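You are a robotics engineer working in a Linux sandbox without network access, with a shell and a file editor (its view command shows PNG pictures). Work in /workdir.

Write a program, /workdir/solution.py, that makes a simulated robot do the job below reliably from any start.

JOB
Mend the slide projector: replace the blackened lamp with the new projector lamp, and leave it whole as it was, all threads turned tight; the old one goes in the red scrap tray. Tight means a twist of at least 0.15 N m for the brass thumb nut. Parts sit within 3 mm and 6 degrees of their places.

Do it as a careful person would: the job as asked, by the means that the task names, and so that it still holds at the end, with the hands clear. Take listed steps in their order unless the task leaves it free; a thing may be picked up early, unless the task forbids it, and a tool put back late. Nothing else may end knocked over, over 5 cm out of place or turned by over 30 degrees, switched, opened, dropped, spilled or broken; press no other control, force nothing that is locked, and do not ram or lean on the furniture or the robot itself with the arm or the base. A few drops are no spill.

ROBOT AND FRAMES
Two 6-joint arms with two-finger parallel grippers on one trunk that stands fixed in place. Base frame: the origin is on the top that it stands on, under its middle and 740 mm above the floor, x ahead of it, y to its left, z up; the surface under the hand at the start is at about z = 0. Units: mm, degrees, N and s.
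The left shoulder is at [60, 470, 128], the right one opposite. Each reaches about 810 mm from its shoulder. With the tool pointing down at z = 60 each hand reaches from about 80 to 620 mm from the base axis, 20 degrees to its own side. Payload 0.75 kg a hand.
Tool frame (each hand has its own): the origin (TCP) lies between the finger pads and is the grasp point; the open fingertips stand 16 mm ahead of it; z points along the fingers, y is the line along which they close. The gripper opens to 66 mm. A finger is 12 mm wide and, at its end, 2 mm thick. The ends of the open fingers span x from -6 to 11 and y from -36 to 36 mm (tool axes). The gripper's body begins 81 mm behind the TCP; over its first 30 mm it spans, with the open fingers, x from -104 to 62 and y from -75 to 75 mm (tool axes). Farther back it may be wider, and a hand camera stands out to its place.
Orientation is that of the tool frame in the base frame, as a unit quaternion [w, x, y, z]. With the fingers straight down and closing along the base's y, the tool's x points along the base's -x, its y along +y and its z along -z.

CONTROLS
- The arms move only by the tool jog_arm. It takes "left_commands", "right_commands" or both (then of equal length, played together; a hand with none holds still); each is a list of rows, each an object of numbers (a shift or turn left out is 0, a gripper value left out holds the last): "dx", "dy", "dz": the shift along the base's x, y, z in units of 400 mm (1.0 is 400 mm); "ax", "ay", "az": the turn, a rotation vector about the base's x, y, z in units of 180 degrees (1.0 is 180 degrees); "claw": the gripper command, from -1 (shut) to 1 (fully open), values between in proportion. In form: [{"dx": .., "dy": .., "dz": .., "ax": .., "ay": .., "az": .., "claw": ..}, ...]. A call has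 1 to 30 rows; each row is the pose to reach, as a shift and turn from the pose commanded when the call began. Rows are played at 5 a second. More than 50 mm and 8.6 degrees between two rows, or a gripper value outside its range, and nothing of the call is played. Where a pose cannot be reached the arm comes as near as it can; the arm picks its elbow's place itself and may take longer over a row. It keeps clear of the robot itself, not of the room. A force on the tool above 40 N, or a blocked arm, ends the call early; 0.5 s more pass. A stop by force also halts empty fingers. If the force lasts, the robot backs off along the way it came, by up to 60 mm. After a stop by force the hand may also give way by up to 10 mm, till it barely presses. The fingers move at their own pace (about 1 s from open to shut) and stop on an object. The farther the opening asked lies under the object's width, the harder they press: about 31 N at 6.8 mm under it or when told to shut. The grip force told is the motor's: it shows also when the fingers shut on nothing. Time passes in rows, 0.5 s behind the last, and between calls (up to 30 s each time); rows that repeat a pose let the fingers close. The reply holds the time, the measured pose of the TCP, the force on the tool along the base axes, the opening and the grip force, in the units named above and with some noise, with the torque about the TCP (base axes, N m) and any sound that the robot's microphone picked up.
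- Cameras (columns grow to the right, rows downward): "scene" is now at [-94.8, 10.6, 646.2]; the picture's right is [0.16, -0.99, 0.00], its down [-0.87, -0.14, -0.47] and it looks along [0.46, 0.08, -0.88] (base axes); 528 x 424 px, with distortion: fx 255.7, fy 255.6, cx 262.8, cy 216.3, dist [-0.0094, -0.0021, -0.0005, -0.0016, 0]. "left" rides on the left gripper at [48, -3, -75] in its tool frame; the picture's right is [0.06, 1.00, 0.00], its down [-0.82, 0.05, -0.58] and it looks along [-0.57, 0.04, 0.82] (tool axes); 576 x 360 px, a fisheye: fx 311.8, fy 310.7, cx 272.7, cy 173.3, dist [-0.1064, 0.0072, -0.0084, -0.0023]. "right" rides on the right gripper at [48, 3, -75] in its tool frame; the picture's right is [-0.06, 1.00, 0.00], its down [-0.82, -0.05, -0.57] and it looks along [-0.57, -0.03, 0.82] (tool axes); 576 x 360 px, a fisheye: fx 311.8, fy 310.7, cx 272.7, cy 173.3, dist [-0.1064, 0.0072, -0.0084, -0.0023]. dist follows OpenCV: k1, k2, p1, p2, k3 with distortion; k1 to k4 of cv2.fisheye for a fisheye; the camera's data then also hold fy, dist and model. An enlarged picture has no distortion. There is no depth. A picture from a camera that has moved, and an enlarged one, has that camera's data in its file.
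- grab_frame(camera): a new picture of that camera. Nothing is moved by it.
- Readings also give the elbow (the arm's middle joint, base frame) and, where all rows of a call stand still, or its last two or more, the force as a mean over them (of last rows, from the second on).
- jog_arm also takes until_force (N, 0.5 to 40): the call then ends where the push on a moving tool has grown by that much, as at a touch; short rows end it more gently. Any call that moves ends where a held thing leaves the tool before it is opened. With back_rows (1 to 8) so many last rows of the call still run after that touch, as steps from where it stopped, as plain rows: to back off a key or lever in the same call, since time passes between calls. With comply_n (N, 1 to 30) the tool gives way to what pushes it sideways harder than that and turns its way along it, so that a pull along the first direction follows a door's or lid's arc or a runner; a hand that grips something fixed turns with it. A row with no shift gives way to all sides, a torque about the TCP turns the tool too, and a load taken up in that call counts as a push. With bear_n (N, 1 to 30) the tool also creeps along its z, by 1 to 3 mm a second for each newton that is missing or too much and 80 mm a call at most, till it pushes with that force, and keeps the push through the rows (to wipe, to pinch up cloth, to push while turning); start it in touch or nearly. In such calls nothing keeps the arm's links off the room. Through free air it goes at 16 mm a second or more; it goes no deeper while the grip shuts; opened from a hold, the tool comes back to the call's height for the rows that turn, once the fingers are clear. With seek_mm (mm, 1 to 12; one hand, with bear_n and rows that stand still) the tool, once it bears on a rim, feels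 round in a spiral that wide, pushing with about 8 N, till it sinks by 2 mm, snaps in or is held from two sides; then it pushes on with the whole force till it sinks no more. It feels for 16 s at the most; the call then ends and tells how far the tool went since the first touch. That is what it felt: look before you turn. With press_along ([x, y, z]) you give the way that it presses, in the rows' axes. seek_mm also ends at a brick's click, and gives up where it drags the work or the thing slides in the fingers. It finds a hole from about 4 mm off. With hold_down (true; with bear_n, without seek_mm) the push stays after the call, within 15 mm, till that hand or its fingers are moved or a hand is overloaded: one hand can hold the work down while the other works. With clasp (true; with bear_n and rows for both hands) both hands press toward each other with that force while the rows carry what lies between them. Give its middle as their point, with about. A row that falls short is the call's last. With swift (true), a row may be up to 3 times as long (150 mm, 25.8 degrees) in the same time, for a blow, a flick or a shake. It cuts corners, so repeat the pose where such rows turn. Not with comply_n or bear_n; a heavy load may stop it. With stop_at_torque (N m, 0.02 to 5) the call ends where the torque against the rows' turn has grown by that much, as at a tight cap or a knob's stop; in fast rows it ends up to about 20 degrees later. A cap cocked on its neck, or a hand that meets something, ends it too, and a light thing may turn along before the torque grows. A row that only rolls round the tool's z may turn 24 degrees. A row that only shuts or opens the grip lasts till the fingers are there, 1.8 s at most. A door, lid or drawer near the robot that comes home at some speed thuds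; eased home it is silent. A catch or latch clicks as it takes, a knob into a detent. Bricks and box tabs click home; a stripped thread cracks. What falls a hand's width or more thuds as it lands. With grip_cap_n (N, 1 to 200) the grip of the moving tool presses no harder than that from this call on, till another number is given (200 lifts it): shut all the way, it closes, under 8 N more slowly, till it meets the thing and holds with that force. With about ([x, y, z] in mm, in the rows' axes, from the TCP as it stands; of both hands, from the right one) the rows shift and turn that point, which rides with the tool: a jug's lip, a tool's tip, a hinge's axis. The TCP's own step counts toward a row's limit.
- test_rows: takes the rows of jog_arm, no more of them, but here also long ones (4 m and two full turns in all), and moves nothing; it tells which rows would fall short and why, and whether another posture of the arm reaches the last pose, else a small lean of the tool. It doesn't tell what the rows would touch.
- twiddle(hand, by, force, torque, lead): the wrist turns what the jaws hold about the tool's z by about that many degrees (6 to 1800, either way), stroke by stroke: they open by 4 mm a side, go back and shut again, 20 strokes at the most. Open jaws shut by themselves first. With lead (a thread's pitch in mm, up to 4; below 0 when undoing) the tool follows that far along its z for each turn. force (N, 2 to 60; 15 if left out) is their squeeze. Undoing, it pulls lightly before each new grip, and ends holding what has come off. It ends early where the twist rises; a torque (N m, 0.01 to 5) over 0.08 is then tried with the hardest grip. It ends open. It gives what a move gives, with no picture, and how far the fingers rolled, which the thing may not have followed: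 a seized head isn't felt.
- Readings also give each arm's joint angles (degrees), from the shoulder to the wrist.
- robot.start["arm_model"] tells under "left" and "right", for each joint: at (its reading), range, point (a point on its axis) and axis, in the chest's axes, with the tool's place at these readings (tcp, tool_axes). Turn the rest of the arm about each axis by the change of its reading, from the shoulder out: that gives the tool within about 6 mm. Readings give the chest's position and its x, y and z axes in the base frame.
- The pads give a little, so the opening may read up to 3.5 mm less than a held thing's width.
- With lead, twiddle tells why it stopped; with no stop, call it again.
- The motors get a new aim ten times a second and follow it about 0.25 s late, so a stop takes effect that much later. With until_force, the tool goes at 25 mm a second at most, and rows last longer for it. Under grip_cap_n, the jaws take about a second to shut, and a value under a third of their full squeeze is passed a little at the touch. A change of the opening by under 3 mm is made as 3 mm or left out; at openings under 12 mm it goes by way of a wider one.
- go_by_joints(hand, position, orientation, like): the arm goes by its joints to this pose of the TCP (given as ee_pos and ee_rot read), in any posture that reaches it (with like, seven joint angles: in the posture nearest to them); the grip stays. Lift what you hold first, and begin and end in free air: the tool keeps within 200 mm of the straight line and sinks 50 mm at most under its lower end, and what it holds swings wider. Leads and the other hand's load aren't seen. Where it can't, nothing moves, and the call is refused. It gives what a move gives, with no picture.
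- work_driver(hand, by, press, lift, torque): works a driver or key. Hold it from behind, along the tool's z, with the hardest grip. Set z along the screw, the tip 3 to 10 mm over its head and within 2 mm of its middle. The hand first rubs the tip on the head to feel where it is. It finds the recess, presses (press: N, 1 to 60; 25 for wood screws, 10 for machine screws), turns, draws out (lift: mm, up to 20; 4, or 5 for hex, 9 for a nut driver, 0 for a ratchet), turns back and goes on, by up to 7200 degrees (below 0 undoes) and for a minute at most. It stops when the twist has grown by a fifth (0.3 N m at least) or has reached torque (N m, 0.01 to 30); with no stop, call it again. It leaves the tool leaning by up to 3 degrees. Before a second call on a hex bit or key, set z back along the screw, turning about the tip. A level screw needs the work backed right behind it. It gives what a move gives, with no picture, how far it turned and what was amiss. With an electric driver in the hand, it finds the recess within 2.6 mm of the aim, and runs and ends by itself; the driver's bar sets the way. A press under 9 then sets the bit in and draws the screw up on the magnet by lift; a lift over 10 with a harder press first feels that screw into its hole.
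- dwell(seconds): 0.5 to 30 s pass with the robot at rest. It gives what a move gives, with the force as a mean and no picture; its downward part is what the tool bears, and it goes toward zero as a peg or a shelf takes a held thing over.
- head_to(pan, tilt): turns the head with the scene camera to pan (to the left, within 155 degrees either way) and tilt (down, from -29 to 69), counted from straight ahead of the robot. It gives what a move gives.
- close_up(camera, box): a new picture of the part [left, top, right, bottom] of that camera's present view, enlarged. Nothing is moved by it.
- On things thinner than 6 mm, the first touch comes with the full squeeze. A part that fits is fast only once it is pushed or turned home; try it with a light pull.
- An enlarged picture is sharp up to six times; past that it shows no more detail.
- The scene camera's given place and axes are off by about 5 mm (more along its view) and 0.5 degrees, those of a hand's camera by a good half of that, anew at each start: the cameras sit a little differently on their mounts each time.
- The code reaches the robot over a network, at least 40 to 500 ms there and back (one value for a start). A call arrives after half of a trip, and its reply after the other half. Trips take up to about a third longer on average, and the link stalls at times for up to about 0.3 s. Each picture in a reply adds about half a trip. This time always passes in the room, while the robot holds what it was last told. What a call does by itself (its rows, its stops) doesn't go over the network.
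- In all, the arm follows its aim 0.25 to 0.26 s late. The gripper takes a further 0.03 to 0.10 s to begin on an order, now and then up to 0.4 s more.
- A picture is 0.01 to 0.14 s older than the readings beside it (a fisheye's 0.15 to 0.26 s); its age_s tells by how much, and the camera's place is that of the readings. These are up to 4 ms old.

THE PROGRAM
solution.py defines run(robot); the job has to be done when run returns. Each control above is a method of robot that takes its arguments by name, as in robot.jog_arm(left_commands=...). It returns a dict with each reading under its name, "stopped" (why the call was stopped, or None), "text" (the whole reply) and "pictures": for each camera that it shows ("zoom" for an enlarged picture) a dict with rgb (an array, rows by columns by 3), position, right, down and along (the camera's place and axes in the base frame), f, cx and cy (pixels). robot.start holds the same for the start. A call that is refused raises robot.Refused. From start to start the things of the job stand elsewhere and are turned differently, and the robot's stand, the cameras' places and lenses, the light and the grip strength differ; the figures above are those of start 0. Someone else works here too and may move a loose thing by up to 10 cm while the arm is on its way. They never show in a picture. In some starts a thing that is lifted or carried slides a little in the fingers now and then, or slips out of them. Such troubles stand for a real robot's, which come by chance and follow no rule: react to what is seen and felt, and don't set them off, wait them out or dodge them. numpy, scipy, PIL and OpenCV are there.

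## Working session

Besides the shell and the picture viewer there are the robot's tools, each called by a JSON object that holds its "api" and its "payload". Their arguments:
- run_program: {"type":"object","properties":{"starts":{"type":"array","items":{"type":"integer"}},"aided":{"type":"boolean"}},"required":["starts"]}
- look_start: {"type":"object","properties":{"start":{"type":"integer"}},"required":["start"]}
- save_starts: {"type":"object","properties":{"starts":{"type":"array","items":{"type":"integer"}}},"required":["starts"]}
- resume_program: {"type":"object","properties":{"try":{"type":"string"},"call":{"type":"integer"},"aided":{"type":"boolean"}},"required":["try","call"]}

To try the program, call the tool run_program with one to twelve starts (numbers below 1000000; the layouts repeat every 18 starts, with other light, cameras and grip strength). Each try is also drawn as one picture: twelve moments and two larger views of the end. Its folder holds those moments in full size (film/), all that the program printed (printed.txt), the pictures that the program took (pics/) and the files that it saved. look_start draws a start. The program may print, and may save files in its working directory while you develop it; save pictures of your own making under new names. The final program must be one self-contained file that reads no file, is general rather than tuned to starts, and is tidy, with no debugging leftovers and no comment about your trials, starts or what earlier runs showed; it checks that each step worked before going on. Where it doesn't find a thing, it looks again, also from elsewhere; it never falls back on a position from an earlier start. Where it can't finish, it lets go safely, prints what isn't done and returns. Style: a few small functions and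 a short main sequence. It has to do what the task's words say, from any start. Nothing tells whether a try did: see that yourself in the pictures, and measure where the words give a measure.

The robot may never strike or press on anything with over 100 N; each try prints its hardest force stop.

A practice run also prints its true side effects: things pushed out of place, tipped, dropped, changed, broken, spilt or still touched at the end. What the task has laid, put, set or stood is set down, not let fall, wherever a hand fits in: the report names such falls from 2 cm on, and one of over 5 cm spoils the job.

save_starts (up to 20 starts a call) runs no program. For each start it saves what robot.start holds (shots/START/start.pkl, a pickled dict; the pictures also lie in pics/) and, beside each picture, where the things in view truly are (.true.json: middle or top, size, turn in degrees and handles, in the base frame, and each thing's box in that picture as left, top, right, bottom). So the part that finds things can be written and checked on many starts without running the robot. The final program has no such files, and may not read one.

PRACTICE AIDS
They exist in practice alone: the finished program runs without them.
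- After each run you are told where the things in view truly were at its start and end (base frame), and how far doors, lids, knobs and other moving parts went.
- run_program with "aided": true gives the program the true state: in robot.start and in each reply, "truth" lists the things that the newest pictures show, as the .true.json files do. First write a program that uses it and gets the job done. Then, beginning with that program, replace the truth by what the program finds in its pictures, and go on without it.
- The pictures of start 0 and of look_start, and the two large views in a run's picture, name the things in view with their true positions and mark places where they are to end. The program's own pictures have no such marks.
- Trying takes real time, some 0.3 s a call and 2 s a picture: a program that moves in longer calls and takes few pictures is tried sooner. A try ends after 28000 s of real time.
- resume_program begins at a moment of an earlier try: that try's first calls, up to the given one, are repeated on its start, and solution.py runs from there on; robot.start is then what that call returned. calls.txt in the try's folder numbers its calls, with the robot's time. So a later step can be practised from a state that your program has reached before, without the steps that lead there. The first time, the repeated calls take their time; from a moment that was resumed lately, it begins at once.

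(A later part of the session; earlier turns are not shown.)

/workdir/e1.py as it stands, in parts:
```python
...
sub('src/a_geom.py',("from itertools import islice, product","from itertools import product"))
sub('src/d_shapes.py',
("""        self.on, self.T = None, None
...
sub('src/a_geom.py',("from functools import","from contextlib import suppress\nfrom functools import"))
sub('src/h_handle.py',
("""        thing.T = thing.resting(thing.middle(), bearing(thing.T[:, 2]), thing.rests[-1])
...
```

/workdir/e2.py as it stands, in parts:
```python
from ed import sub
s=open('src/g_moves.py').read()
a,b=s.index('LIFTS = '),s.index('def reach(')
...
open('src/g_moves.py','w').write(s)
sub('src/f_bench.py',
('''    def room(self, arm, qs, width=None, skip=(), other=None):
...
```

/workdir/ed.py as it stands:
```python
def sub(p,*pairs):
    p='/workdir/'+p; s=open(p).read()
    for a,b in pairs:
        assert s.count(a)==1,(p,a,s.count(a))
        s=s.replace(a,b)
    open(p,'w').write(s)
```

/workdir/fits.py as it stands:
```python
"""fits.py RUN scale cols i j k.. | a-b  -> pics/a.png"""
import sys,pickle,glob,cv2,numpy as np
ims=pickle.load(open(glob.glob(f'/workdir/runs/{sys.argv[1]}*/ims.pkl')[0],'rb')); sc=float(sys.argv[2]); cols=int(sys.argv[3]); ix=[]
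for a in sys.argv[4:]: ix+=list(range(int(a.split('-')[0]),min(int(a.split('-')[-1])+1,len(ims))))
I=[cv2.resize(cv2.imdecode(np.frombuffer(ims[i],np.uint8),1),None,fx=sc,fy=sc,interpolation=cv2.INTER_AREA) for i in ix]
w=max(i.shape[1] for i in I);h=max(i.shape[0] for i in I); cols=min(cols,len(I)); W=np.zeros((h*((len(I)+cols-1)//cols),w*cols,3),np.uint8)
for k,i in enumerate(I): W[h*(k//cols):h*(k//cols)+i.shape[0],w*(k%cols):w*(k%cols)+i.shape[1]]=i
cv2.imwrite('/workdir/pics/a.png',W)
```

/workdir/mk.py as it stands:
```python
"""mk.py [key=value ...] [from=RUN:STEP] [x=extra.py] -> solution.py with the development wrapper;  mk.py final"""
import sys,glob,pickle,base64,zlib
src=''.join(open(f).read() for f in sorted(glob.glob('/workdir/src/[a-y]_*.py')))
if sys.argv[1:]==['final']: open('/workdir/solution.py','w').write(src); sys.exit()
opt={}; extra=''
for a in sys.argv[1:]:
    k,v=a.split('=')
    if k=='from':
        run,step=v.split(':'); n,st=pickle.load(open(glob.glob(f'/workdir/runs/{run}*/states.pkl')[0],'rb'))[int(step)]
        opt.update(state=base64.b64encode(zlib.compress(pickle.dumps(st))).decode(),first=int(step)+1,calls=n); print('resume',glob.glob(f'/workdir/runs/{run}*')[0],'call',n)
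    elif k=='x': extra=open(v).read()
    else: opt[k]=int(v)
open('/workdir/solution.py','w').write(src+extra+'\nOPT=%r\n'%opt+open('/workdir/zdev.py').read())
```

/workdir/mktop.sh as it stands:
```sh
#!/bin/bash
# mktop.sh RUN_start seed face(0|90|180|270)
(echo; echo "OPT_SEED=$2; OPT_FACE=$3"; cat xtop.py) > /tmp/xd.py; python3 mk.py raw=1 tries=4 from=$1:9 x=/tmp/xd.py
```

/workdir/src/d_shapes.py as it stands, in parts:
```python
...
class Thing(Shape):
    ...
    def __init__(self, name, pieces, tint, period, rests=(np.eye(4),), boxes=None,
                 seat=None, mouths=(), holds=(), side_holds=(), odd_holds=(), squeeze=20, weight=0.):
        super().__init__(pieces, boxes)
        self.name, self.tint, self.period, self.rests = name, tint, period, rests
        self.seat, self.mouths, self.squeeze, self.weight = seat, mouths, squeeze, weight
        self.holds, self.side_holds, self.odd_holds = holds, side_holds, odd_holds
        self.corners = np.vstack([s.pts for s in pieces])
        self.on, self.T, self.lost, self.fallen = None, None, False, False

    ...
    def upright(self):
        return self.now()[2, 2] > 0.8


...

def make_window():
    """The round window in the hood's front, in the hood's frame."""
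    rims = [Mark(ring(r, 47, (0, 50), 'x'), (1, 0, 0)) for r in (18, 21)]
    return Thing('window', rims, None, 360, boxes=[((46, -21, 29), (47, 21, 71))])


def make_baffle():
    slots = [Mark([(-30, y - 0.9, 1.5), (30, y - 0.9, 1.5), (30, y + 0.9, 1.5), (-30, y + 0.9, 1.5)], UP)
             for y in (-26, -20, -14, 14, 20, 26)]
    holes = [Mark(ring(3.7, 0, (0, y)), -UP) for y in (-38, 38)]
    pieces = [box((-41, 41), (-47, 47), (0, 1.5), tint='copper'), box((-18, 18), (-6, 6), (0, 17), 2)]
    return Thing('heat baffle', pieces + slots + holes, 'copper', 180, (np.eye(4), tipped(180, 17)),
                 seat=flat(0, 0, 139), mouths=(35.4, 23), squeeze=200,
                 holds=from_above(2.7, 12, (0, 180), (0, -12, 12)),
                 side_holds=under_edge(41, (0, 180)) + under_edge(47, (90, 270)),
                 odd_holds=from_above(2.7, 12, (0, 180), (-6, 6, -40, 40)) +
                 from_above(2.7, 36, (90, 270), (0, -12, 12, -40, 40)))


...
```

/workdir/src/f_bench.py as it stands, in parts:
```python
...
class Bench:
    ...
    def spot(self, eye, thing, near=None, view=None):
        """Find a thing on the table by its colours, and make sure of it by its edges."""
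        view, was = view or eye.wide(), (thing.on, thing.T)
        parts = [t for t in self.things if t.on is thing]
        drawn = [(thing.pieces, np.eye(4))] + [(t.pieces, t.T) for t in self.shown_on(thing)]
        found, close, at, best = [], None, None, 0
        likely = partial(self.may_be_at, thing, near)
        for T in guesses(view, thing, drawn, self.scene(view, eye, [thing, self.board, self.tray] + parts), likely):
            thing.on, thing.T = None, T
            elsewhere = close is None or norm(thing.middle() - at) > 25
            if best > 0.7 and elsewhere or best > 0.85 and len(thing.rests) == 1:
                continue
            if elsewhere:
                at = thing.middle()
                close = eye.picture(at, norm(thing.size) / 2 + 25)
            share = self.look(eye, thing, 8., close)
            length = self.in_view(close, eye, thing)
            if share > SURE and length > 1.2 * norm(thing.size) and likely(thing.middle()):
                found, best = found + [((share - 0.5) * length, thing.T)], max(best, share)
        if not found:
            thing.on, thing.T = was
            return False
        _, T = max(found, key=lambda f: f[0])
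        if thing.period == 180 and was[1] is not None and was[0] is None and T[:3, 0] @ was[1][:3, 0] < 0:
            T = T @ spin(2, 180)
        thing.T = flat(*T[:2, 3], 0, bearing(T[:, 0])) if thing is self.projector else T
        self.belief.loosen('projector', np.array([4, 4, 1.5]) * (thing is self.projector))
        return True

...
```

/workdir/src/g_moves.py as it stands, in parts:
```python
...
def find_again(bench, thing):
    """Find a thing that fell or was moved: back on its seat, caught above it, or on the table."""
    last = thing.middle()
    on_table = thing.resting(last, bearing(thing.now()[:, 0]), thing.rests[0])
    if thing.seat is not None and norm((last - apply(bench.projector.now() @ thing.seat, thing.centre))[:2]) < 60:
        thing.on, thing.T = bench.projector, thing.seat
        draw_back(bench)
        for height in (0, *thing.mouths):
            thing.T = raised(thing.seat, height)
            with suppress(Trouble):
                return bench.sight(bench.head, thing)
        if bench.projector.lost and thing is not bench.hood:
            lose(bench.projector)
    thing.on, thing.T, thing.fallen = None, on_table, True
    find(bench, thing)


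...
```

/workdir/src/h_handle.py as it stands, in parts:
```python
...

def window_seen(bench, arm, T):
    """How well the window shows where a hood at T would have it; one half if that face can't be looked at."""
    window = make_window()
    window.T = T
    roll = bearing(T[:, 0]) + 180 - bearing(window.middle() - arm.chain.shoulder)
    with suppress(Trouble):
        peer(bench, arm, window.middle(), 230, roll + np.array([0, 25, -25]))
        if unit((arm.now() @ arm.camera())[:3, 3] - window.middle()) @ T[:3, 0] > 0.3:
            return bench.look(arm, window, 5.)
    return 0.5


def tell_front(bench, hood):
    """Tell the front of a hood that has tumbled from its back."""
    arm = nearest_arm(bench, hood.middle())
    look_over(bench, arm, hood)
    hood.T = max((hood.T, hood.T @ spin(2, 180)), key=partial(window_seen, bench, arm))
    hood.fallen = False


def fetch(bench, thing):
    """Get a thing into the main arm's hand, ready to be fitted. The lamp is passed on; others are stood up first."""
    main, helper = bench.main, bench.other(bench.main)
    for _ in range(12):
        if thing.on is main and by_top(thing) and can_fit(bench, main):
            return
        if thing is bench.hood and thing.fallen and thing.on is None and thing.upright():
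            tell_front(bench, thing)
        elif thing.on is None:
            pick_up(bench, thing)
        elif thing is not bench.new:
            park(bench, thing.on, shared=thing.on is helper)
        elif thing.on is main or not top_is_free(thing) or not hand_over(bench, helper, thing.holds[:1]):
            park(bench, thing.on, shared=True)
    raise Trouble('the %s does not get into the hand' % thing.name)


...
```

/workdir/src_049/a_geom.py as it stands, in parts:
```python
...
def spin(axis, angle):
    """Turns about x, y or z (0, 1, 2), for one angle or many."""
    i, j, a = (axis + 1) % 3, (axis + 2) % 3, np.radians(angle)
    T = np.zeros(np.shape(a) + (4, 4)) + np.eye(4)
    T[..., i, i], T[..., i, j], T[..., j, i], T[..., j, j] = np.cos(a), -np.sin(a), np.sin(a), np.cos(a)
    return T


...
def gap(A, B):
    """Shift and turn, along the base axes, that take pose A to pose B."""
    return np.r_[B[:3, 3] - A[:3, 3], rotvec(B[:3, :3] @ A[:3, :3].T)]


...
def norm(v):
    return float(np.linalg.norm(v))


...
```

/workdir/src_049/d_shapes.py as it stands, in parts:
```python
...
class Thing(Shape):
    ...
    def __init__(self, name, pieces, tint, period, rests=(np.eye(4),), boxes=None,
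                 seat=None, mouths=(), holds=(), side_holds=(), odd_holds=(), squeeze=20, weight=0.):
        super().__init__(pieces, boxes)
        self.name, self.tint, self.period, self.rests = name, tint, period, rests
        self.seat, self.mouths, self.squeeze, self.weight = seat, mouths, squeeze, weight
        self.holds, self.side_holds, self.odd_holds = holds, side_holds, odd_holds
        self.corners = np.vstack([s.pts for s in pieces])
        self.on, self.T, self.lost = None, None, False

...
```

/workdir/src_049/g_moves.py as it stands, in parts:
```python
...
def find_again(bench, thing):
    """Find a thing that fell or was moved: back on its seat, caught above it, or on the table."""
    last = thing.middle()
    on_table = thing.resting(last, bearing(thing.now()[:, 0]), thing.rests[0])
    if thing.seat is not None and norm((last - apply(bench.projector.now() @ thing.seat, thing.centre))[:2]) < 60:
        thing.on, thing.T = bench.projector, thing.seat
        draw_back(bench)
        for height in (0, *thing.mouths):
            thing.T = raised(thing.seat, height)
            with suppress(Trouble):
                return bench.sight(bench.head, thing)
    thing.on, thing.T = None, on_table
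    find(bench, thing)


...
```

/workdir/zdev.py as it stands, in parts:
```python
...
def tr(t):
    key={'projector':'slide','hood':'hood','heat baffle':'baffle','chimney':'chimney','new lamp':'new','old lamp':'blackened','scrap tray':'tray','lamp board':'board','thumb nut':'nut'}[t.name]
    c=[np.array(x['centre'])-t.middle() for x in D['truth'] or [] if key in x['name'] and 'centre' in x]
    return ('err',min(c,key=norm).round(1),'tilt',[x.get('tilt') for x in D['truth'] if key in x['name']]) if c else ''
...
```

View /workdir/runs/053_start500021/film.png

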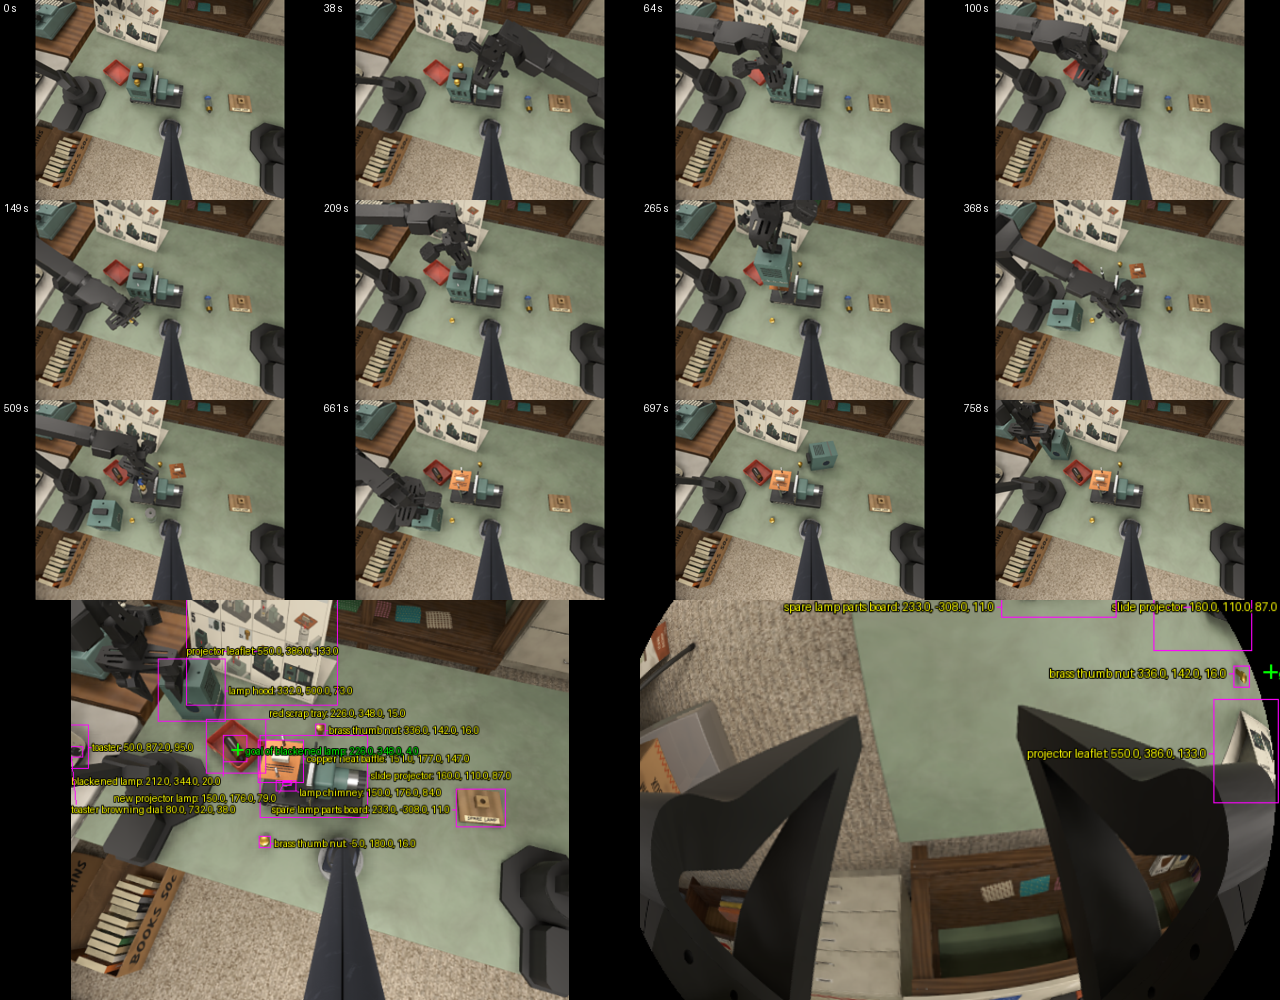

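```bash
cd /workdir && python3 - <<'E'
from ed import sub
sub('zdev.py',("'thumb nut':'nut'}[t.name]","'thumb nut':'nut'}.get(t.name,'zzz')"))
E
./mktop.sh 052_start500021 2 0
```

```text
resume /workdir/runs/052_start500021 call 471
```

{"api": "resume_program", "payload": {"try": "052_start500021", "call": 471, "aided": true}}

```text
start 500021: the program ran to its end; ended at 830 s after 140 calls; force stops 0; side effects: none; picture: runs/054_start500021/film.png
truly, at the start (base frame, mm): slide projector middle [160.0, 110.0, 87.0], turned -81.0 degrees; lamp hood middle [150.0, 176.0, 107.0], turned -81.0 degrees; new projector lamp middle [177.0, -152.0, 16.0], turned -74.0 degrees; brass thumb nut middle [112.0, 170.0, 178.0], turned -81.0 degrees; brass thumb nut middle [187.0, 181.0, 178.0], turned -81.0 degrees; scrap top [226.0, 348.0, 4.0], turned -114.0 degrees; red scrap tray middle [226.0, 348.0, 15.0], turned -114.0 degrees; spare lamp parts board middle [233.0, -308.0, 11.0], turned -79.0 degrees; projector leaflet middle [550.0, 386.0, 133.0], turned -98.0 degrees
truly, at the end (base frame, mm): slide projector middle [160.0, 110.0, 87.0], turned -81.0 degrees; copper heat baffle middle [151.0, 177.0, 147.0], turned -81.0 degrees; lamp hood middle [150.0, 175.0, 107.0], turned 99.0 degrees; brass thumb nut middle [-5.0, 180.0, 16.0], turned -25.0 degrees; brass thumb nut middle [336.0, 142.0, 16.0], turned 9.0 degrees; blackened lamp middle [212.0, 344.0, 20.0], turned 141.0 degrees; scrap top [226.0, 348.0, 4.0], turned -114.0 degrees; red scrap tray middle [226.0, 348.0, 15.0], turned -114.0 degrees; spare lamp parts board middle [233.0, -308.0, 11.0], turned -79.0 degrees
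truly, parts that move: toaster browning dial turns from 0 (shut) to 250 (open) degrees: 100 at the start, 100 to 100 on the way, 100 at the end; toaster cancel button slides from 0 (shut) to 2 (open) mm: -0 at the start, -0 to -0 on the way, -0 at the end; toaster lever slides from 0 (shut) to 76 (open) mm: -0 at the start, -0 to -0 on the way, -0 at the end
Done.
```

```bash
cd /workdir && grep -nE "TOPPLE|TRUTH|PRINT|FIT|->|MISFIT" runs/054_start500021/log.txt | cut -c1-230; grep -nE "TOPPLE|TRUTH" runs/053_start500021/log.txt | cut -c1-230
```

```text
4:  FIT0 l look<measure<approach 0.99 n350 0.0s  | hood 1.00 [ 0.8  0.2 -2.7 -0.3 -0.3  0.5]
5:   -> hood [-18.8 279.5  73.2] axis [-0.    0.01  1.  ] yaw -77 err [-5.2  1.5 -0.2] tilt [0]
8:  FIT1 l look<measure<approach 0.95 n370 0.0s  | hood 1.00 [-0.1  0.  -0.7  0.   0.1 -0.1]
9:   -> hood [-18.8 279.6  72.5] axis [0.   0.01 1.  ] yaw -77 err [-5.2  1.4  0.5] tilt [0]
21:  FIT2 l look<check_hold<lift_out 0.96 n356 0.1s  | hood 0.98 [-0.3 -0.4 -1.5 -0.2  0.7 -0. ]
22:   -> hood [-18.2 280.4 104.1] axis [0. 0. 1.] yaw -77 inhand [ -0.    0.4 128.5] [ 0.02 -0.   -1.  ] err [-4.8  1.6 -1.1] tilt [0]
28:  FIT3 l look<check_hold<topple 0.98 n261 0.0s  | hood 0.98 [-0.4 -0.   0.2  0.1 -4.1 -0. ]
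29:   -> hood [378.1  19.7 124.6] axis [-0.21  0.66  0.72] yaw 107 inhand [ -0.4   0.4 128.7] [-0.05 -0.   -1.  ] err [-2.1  2.3  4.4] tilt [44]
31:TOPPLE [381.  21.  91.] [[-0.2, -0.95, -0.23], [0.64, -0.3, 0.71], [-0.74, -0.01, 0.67]]
43:  FIT4 h look<spot<find 0.98 n317 0.0s  | hood 1.00 [ 1.  -0.8 -0.5  0.   0.  -1.3]
44:   -> hood [390.6  15.1  46.5] axis [-0.29  0.96  0.  ] yaw 94 err [-4.6  1.9  0.5] tilt [90]
45:  FIT5 h look<spot<find 0.63 n319 0.6s  | hood 0.71 [-5.3  0.3  4.2  0.6 -5.2 -0.6]
46:   -> hood [385.3  13.5  53. ] axis [-0.31  0.95  0.  ] yaw -162 err [ 0.7  3.5 -6. ] tilt [90]
47:  FIT6 h look<spot<find 0.59 n290 0.5s  | hood 0.71 [ 6.5  1.9  6.  -6.  -6.4 17.5]
48:   -> hood [373.9   8.6  53. ] axis [0.1  0.99 0.  ] yaw 174 err [12.1  8.4 -6. ] tilt [90]
49:  FIT7 h look<spot<find 0.55 n302 0.6s  | hood 0.57 [11.7 -5.5  1.6  0.4 -0.   5. ]
50:   -> hood [401.7   8.   47. ] axis [0.98 0.21 0.  ] yaw 12 err [-15.7   9.   -0. ] tilt [90]
51:TRUTH [([386.0, 17.0, 47.0], -73.0, 90)] [391.  15.  46.] [[-0.0, -0.96, -0.29], [0.0, -0.29, 0.96], [-1.0, -0.0, 0.0]]
58:  FIT8 l look<measure<approach 0.94 n290 0.2s  | hood 0.98 [-0.9 -0.2 -6.2  0.2  0.4  0.2]
59:   -> hood [389.7  14.9  40.2] axis [-0.29  0.96  0.01] yaw 154 err [-3.7  2.1  6.8] tilt [90]
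62:  FIT9 l look<measure<approach 0.94 n300 0.0s  | hood 0.98 [-1.1 -1.4  3.4 -0.3  0.1 -0.2]
63:   -> hood [388.6  13.5  43.7] axis [-0.29  0.96  0.  ] yaw -164 err [-2.6  3.5  3.3] tilt [90]
78:  FIT10 l look<check_hold<lift_out 0.96 n294 0.0s  | hood 0.98 [ 0.3 -0.5  0.9  0.1 -0.7 -0.4]
79:   -> hood [388.2  10.9  72.5] axis [-0.29  0.96  0.01] yaw 146 inhand [  4.8   0.5 133.2] [ 0.7   0.   -0.71] err [-2.2  3.1  3.5] tilt [89]
88:  FIT11 l look<check_hold<put 0.86 n297 0.0s  | hood 0.93 [ 0.1  0.1 -0.2 -0.1 -0.7 -0.1]
89:   -> hood [341.  501.8 115.4] axis [-0.   -0.01  1.  ] yaw 78 inhand [  5.    0.4 133.2] [ 0.69 -0.   -0.72] err [-9.  -0.8 -1.4] tilt [1]
101:  FIT12 l look<check<park 0.95 n298 0.0s  | hood 0.99 [ 0.2  0.9  1.3 -0.2 -0.1 -0.2]
102:   -> hood [341.  501.4  74.8] axis [-0.01 -0.    1.  ] yaw 78 err [-9.   0.6 -1.8] tilt [0]
105:  FIT13 l look<check<look_over 0.85 n245 0.0s  | hood 0.98 [-1.9 -1.2 -2.  -0.3  0.5 -0. ]
106:   -> hood [339.1 500.2  72.8] axis [0. 0. 1.] yaw 78 err [-7.1  1.8  0.2] tilt [0]
108:  FIT14 l look<window_seen<tell_front 1.00 n260 0.0s  | window 1.00 [-0.5 -0.2 -0.6 -0.1  0.1  0.2]
109:   -> window [328.7 454.5  49.6] axis [0. 0. 1.] yaw -102
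112:  FIT15 l look<measure<approach 0.94 n346 0.0s  | hood 1.00 [-1.2 -0.1 -1.  -0.6  0.2  0.3]
113:   -> hood [337.9 500.   71.8] axis [0.   0.01 1.  ] yaw -102 err [-5.9  2.   1.2] tilt [0]
116:  FIT16 l look<measure<approach 0.84 n367 0.0s  | hood 0.90 [-0.2 -0.8 -0.5 -0.4  0.2  0. ]
117:   -> hood [337.7 499.2  71.4] axis [0.01 0.02 1.  ] yaw -102 err [-5.7  2.8  1.6] tilt [0]
130:  FIT17 l look<check_hold<lift_out 0.71 n355 0.1s  | hood 0.85 [-0.3 -0.4 -1.3  0.1 -0.7  0. ]
131:  FIT18 l look<look<check_hold 0.97 n319 0.5s  | hood 0.98 [-0.3 -0.4 -1.   0.   1.7  0. ]
132:   -> hood [338.7 501.8 102.4] axis [-0.   -0.01  1.  ] yaw -102 inhand [  0.3   0.4 128.7] [ 0.03  0.   -1.  ] err [-5.7  1.2  0.6] tilt [0]
133:   -> hood [338.7 501.8 102.4] axis [-0.   -0.01  1.  ] yaw -102 inhand [  0.3   0.4 128.7] [ 0.03  0.   -1.  ] err [-5.7  1.2  0.6] tilt [0]
139:  FIT19 l look<check_hold<lower_in 0.97 n354 0.0s  | hood 0.98 [ 0.1  0.  -0.1 -0.  -0.   0. ]
140:   -> hood [156.2 173.9 257.1] axis [ 0. -0.  1.] yaw -82 inhand [  0.4   0.4 128.6] [ 0.03  0.   -1.  ] err [-5.2  1.1  0.9] tilt [0]
142:  FIT20 l sight<lower_in<seat 0.96 n408 0.1s cam [ 0.1  0.4 -0.1 -0.1 -0.1  0.1] | hood 0.98 [ 0.  0.  0.  0.  0. -0.]
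148:  FIT21 l sight<lower_in<seat 0.97 n475 0.1s cam [ 0.2 -0.1 -0.7 -0.  -0.   0. ] | hood 0.97 [-0.   0.  -0.1  0.   0.  -0. ]
166:  FIT22 l sight<misfit<misfit 0.95 n772 0.1s cam [-0.   0.4  0.4 -0.1  0.   0.1] | hood 0.99 [ 0.9  0.  -0.   0.4 -0.2 -0. ]
167:MISFIT hood [0.4 0.2] [ 0.33  0.46 -0.01  0.13  0.17  0.04] err [-5.5  0.9  0.4] tilt [0]
169:PRINT Done. 
28:TOPPLE [400.   1.  95.] [[-0.93, 0.25, -0.28], [-0.38, -0.62, 0.69], [-0.0, 0.74, 0.67]]
48:TRUTH [([392.0, 46.0, 53.0], -154.0, 90)] [397.  45.  52.] [[-0.9, -0.0, -0.43], [-0.43, 0.0, 0.9], [-0.0, 1.0, -0.0]]
```

```bash
cd /workdir && python3 fits.py 054_start500021 0.75 3 4 8 13 14 15 22
```

```text
(no output)
```

View /workdir/pics/a.png

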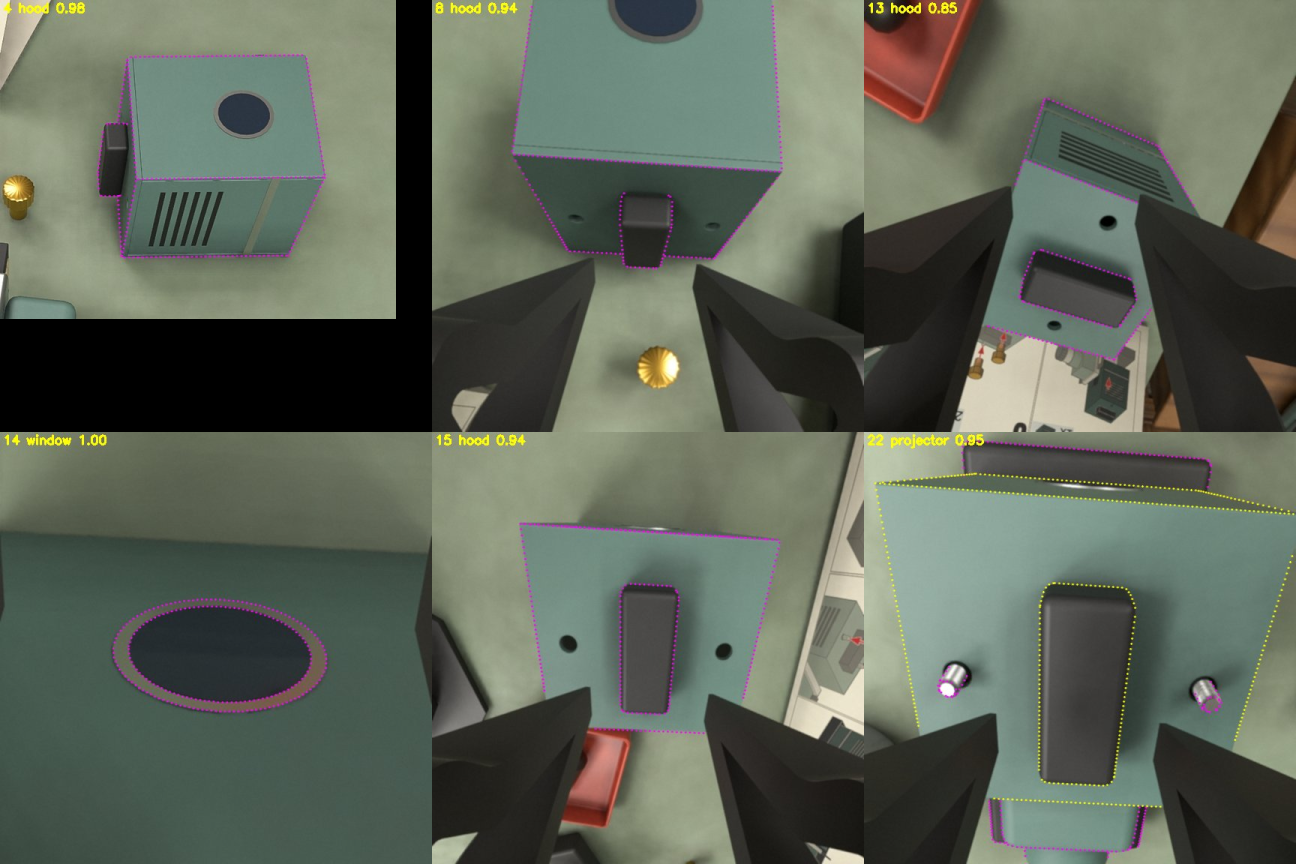

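```bash
cd /workdir && python3 fits.py 053_start500021 0.75 3 4 5 6 8 14 15; ls runs/053_start500021/pics | tail -5
```

```text
598_zoom.png
601_zoom.json
601_zoom.png
603_zoom.json
603_zoom.png
```

View /workdir/pics/a.png

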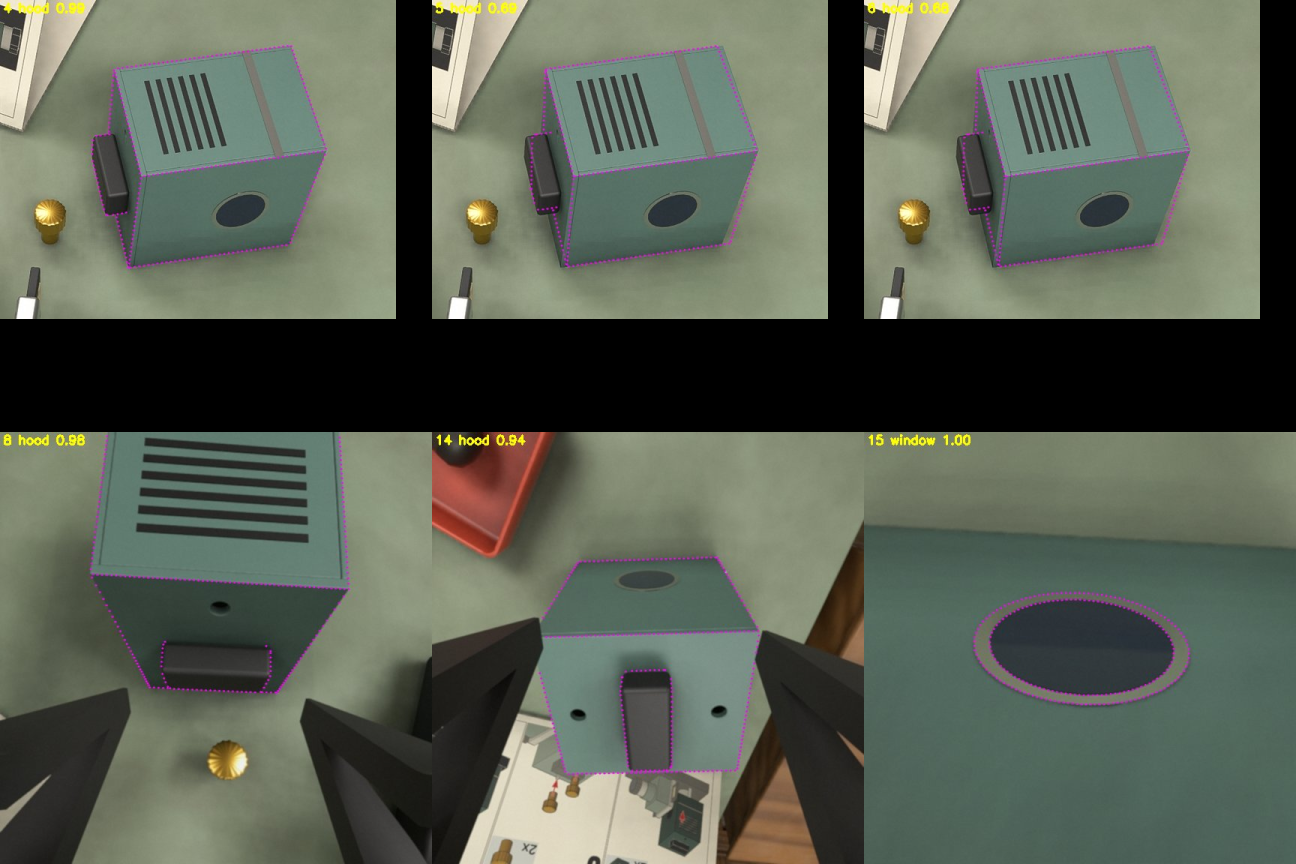

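```bash
cd /workdir && python3 - <<'E'
import re
from ed import sub
s=open('src/h_handle.py').read()
a=s.index('def window_seen'); b=s.index('def fetch(')
s=s[:a]+s[b:]
open('src/h_handle.py','w').write(s)
sub('src/h_handle.py',("""        if thing is bench.hood and thing.fallen and thing.on is None and thing.upright():
            tell_front(bench, thing)
        elif thing.on is None:""","""        if thing.on is None:"""))
s=open('src/d_shapes.py').read()
a=s.index('def make_window'); b=s.index('def make_baffle')
s=s[:a]+s[b:]
open('src/d_shapes.py','w').write(s)
sub('src/d_shapes.py',("self.on, self.T, self.lost, self.fallen = None, None, False, False","self.on, self.T, self.lost = None, None, False"))
sub('src/g_moves.py',("thing.on, thing.T, thing.fallen = None, on_table, True","thing.on, thing.T = None, on_table"))
sub('src/f_bench.py',("""        if thing.period == 180 and was[1] is not None and was[0] is None and T[:3, 0] @ was[1][:3, 0] < 0:
            T = T @ spin(2, 180)
""","""        if thing.period == 180 and was[1] is not None and was[0] is None:
            T = min(T, T @ spin(2, 180), key=lambda T: norm(gap(was[1], T)[3:]))
"""))
E
grep -n "fallen\|window" src/*.py; sed -n 1,162p src/a_geom.py
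```

```text
src/b_fit.py:304:            window = cv2.getRectSubPix(m, (w + 2 * r, h + 2 * r), (x + (w - 1) / 2, y + (h - 1) / 2))
src/b_fit.py:305:            total = total + cv2.matchTemplate(window, mask, cv2.TM_CCORR) / mask.sum() ** 0.7
"""Changes the lamp of a slide projector.

Things are found by their colours and measured by fitting their shapes to the edges in the pictures. Every look at
the projector also corrects what the arms read. Holds, parking places and ways are chosen by the room that they have.
The job itself is at the end of the file.
"""
from collections import namedtuple
from contextlib import suppress
from functools import cached_property, partial
from itertools import product

import numpy as np
import cv2
from scipy import ndimage
from scipy.spatial import ConvexHull
from scipy.spatial.transform import Rotation

UP = np.array([0., 0., 1.])


# ---------------------------------------------------------------- poses (4 x 4, mm and degrees)

def pose(p=(0, 0, 0), R=None):
    T = np.eye(4)
    T[:3, 3] = p
    if R is not None:
        T[:3, :3] = R
    return T


def rot(v):
    return cv2.Rodrigues(np.radians(np.asarray(v, float)))[0]


def rotvec(R):
    return Rotation.from_matrix(R[:3, :3]).as_rotvec(degrees=True)


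def spin(axis, angle):
    """Turns about x, y or z (0, 1, 2), for one angle or many."""
    i, j, a = (axis + 1) % 3, (axis + 2) % 3, np.radians(angle)
    T = np.zeros(np.shape(a) + (4, 4)) + np.eye(4)
    T[..., i, i], T[..., i, j], T[..., j, i], T[..., j, j] = np.cos(a), -np.sin(a), np.sin(a), np.cos(a)
    return T


def flat(x, y, z=0., yaw=0.):
    return pose((x, y, z)) @ spin(2, yaw)


def inv(T):
    return pose(-T[:3, :3].T @ T[:3, 3], T[:3, :3].T)


def apply(T, pts):
    """Points moved by one pose or by many."""
    shift = T[:3, 3] if T.ndim == 2 else T[:, None, :3, 3]
    return np.asarray(pts, float) @ np.swapaxes(T[..., :3, :3], -1, -2) + shift


def nudge(v):
    return pose(v[:3], rot(v[3:]))


def gap(A, B):
    """Shift and turn, along the base axes, that take pose A to pose B."""
    return np.r_[B[:3, 3] - A[:3, 3], rotvec(B[:3, :3] @ A[:3, :3].T)]


def moved(T, v):
    return pose(T[:3, 3] + v[:3], rot(v[3:]) @ T[:3, :3])


def raised(T, by):
    return pose(by * UP) @ T


def backed(T, by):
    return T @ pose(-by * UP)


def bearing(v):
    return np.degrees(np.arctan2(v[1], v[0]))


def wrap(a, period=360.):
    return (a + period / 2) % period - period / 2


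def unit(v):
    v = np.asarray(v, float)
    return v / np.maximum(np.linalg.norm(v, axis=-1, keepdims=True), 1e-9)


def norm(v):
    return float(np.linalg.norm(v))


# ---------------------------------------------------------------- pictures

class View:
    """A picture with its lens; T is the camera's pose."""

    def __init__(self, pic):
        self.rgb = np.asarray(pic['rgb'])
        self.h, self.w = self.rgb.shape[:2]
        axes = np.column_stack([pic['right'], pic['down'], pic['along']])
        self.T = pose(pic['position'], Rotation.from_matrix(axes).as_matrix())
        self.f = np.array([pic['f'], pic.get('fy', pic['f'])])
        self.c = np.array([pic['cx'], pic['cy']])
        self.dist = pic.get('dist')
        self.fisheye = pic.get('model') == 'fisheye'

    def pixels(self, q):
        """Pixels of points given in the camera's frame."""
        q = np.asarray(q, float)
        k = self.dist
        if self.fisheye:
            r = np.maximum(np.hypot(q[..., 0], q[..., 1]), 1e-9)
            a = np.arctan2(r, q[..., 2])
            b = np.minimum(a, 1.15) ** 2
            xy = q[..., :2] * (a * (1 + b * (k[0] + b * (k[1] + b * (k[2] + b * k[3])))) / r)[..., None]
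        else:
            xy = q[..., :2] / np.maximum(q[..., 2:], 1.)
            if k is not None:
                x, y = xy[..., 0], xy[..., 1]
                b = np.minimum(x * x + y * y, 3.)
                s = 1 + b * (k[0] + b * (k[1] + b * k[4]))
                xy = np.stack([x * s + 2 * k[2] * x * y + k[3] * (b + 2 * x * x),
                               y * s + k[2] * (b + 2 * y * y) + 2 * k[3] * x * y], -1)
        return xy * self.f + self.c

    def rays(self, uv):
        """Unit rays, in the camera's frame, through these pixels."""
        want = (np.asarray(uv, float) - self.c) / self.f
        xy = want.copy()
        for _ in range(12):
            if self.fisheye:
                a = np.maximum(np.linalg.norm(xy, axis=-1, keepdims=True), 1e-9)
                q = np.concatenate([xy / a * np.sin(a), np.cos(a)], -1)
            else:
                q = unit(np.concatenate([xy, np.ones_like(xy[..., :1])], -1))
            xy = xy + want - (self.pixels(q * 1000) - self.c) / self.f
        return q

    def inside(self, uv, margin=0):
        return ((uv[..., 0] >= margin) & (uv[..., 0] <= self.w - 1 - margin) &
                (uv[..., 1] >= margin) & (uv[..., 1] <= self.h - 1 - margin))

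    @cached_property
    def tones(self):
        """The picture in tones that make edges in shade and in light about equally strong."""
        rgb = cv2.GaussianBlur(self.rgb.astype(np.float32), (0, 0), 0.8)
        t = np.log(rgb + 0.25 * np.median(rgb) + 4)
        grey = t.mean(2, keepdims=True)
        return np.ascontiguousarray(grey + 1.6 * (t - grey))

    @cached_property
    def hues(self):
        """For each pixel log(red / green), log(blue / green) and log(green)."""
        t = np.log(cv2.GaussianBlur(self.rgb.astype(np.float32), (0, 0), 1.) + 4)
        return np.dstack([t[..., 0] - t[..., 1], t[..., 2] - t[..., 1], t[..., 1]])
```

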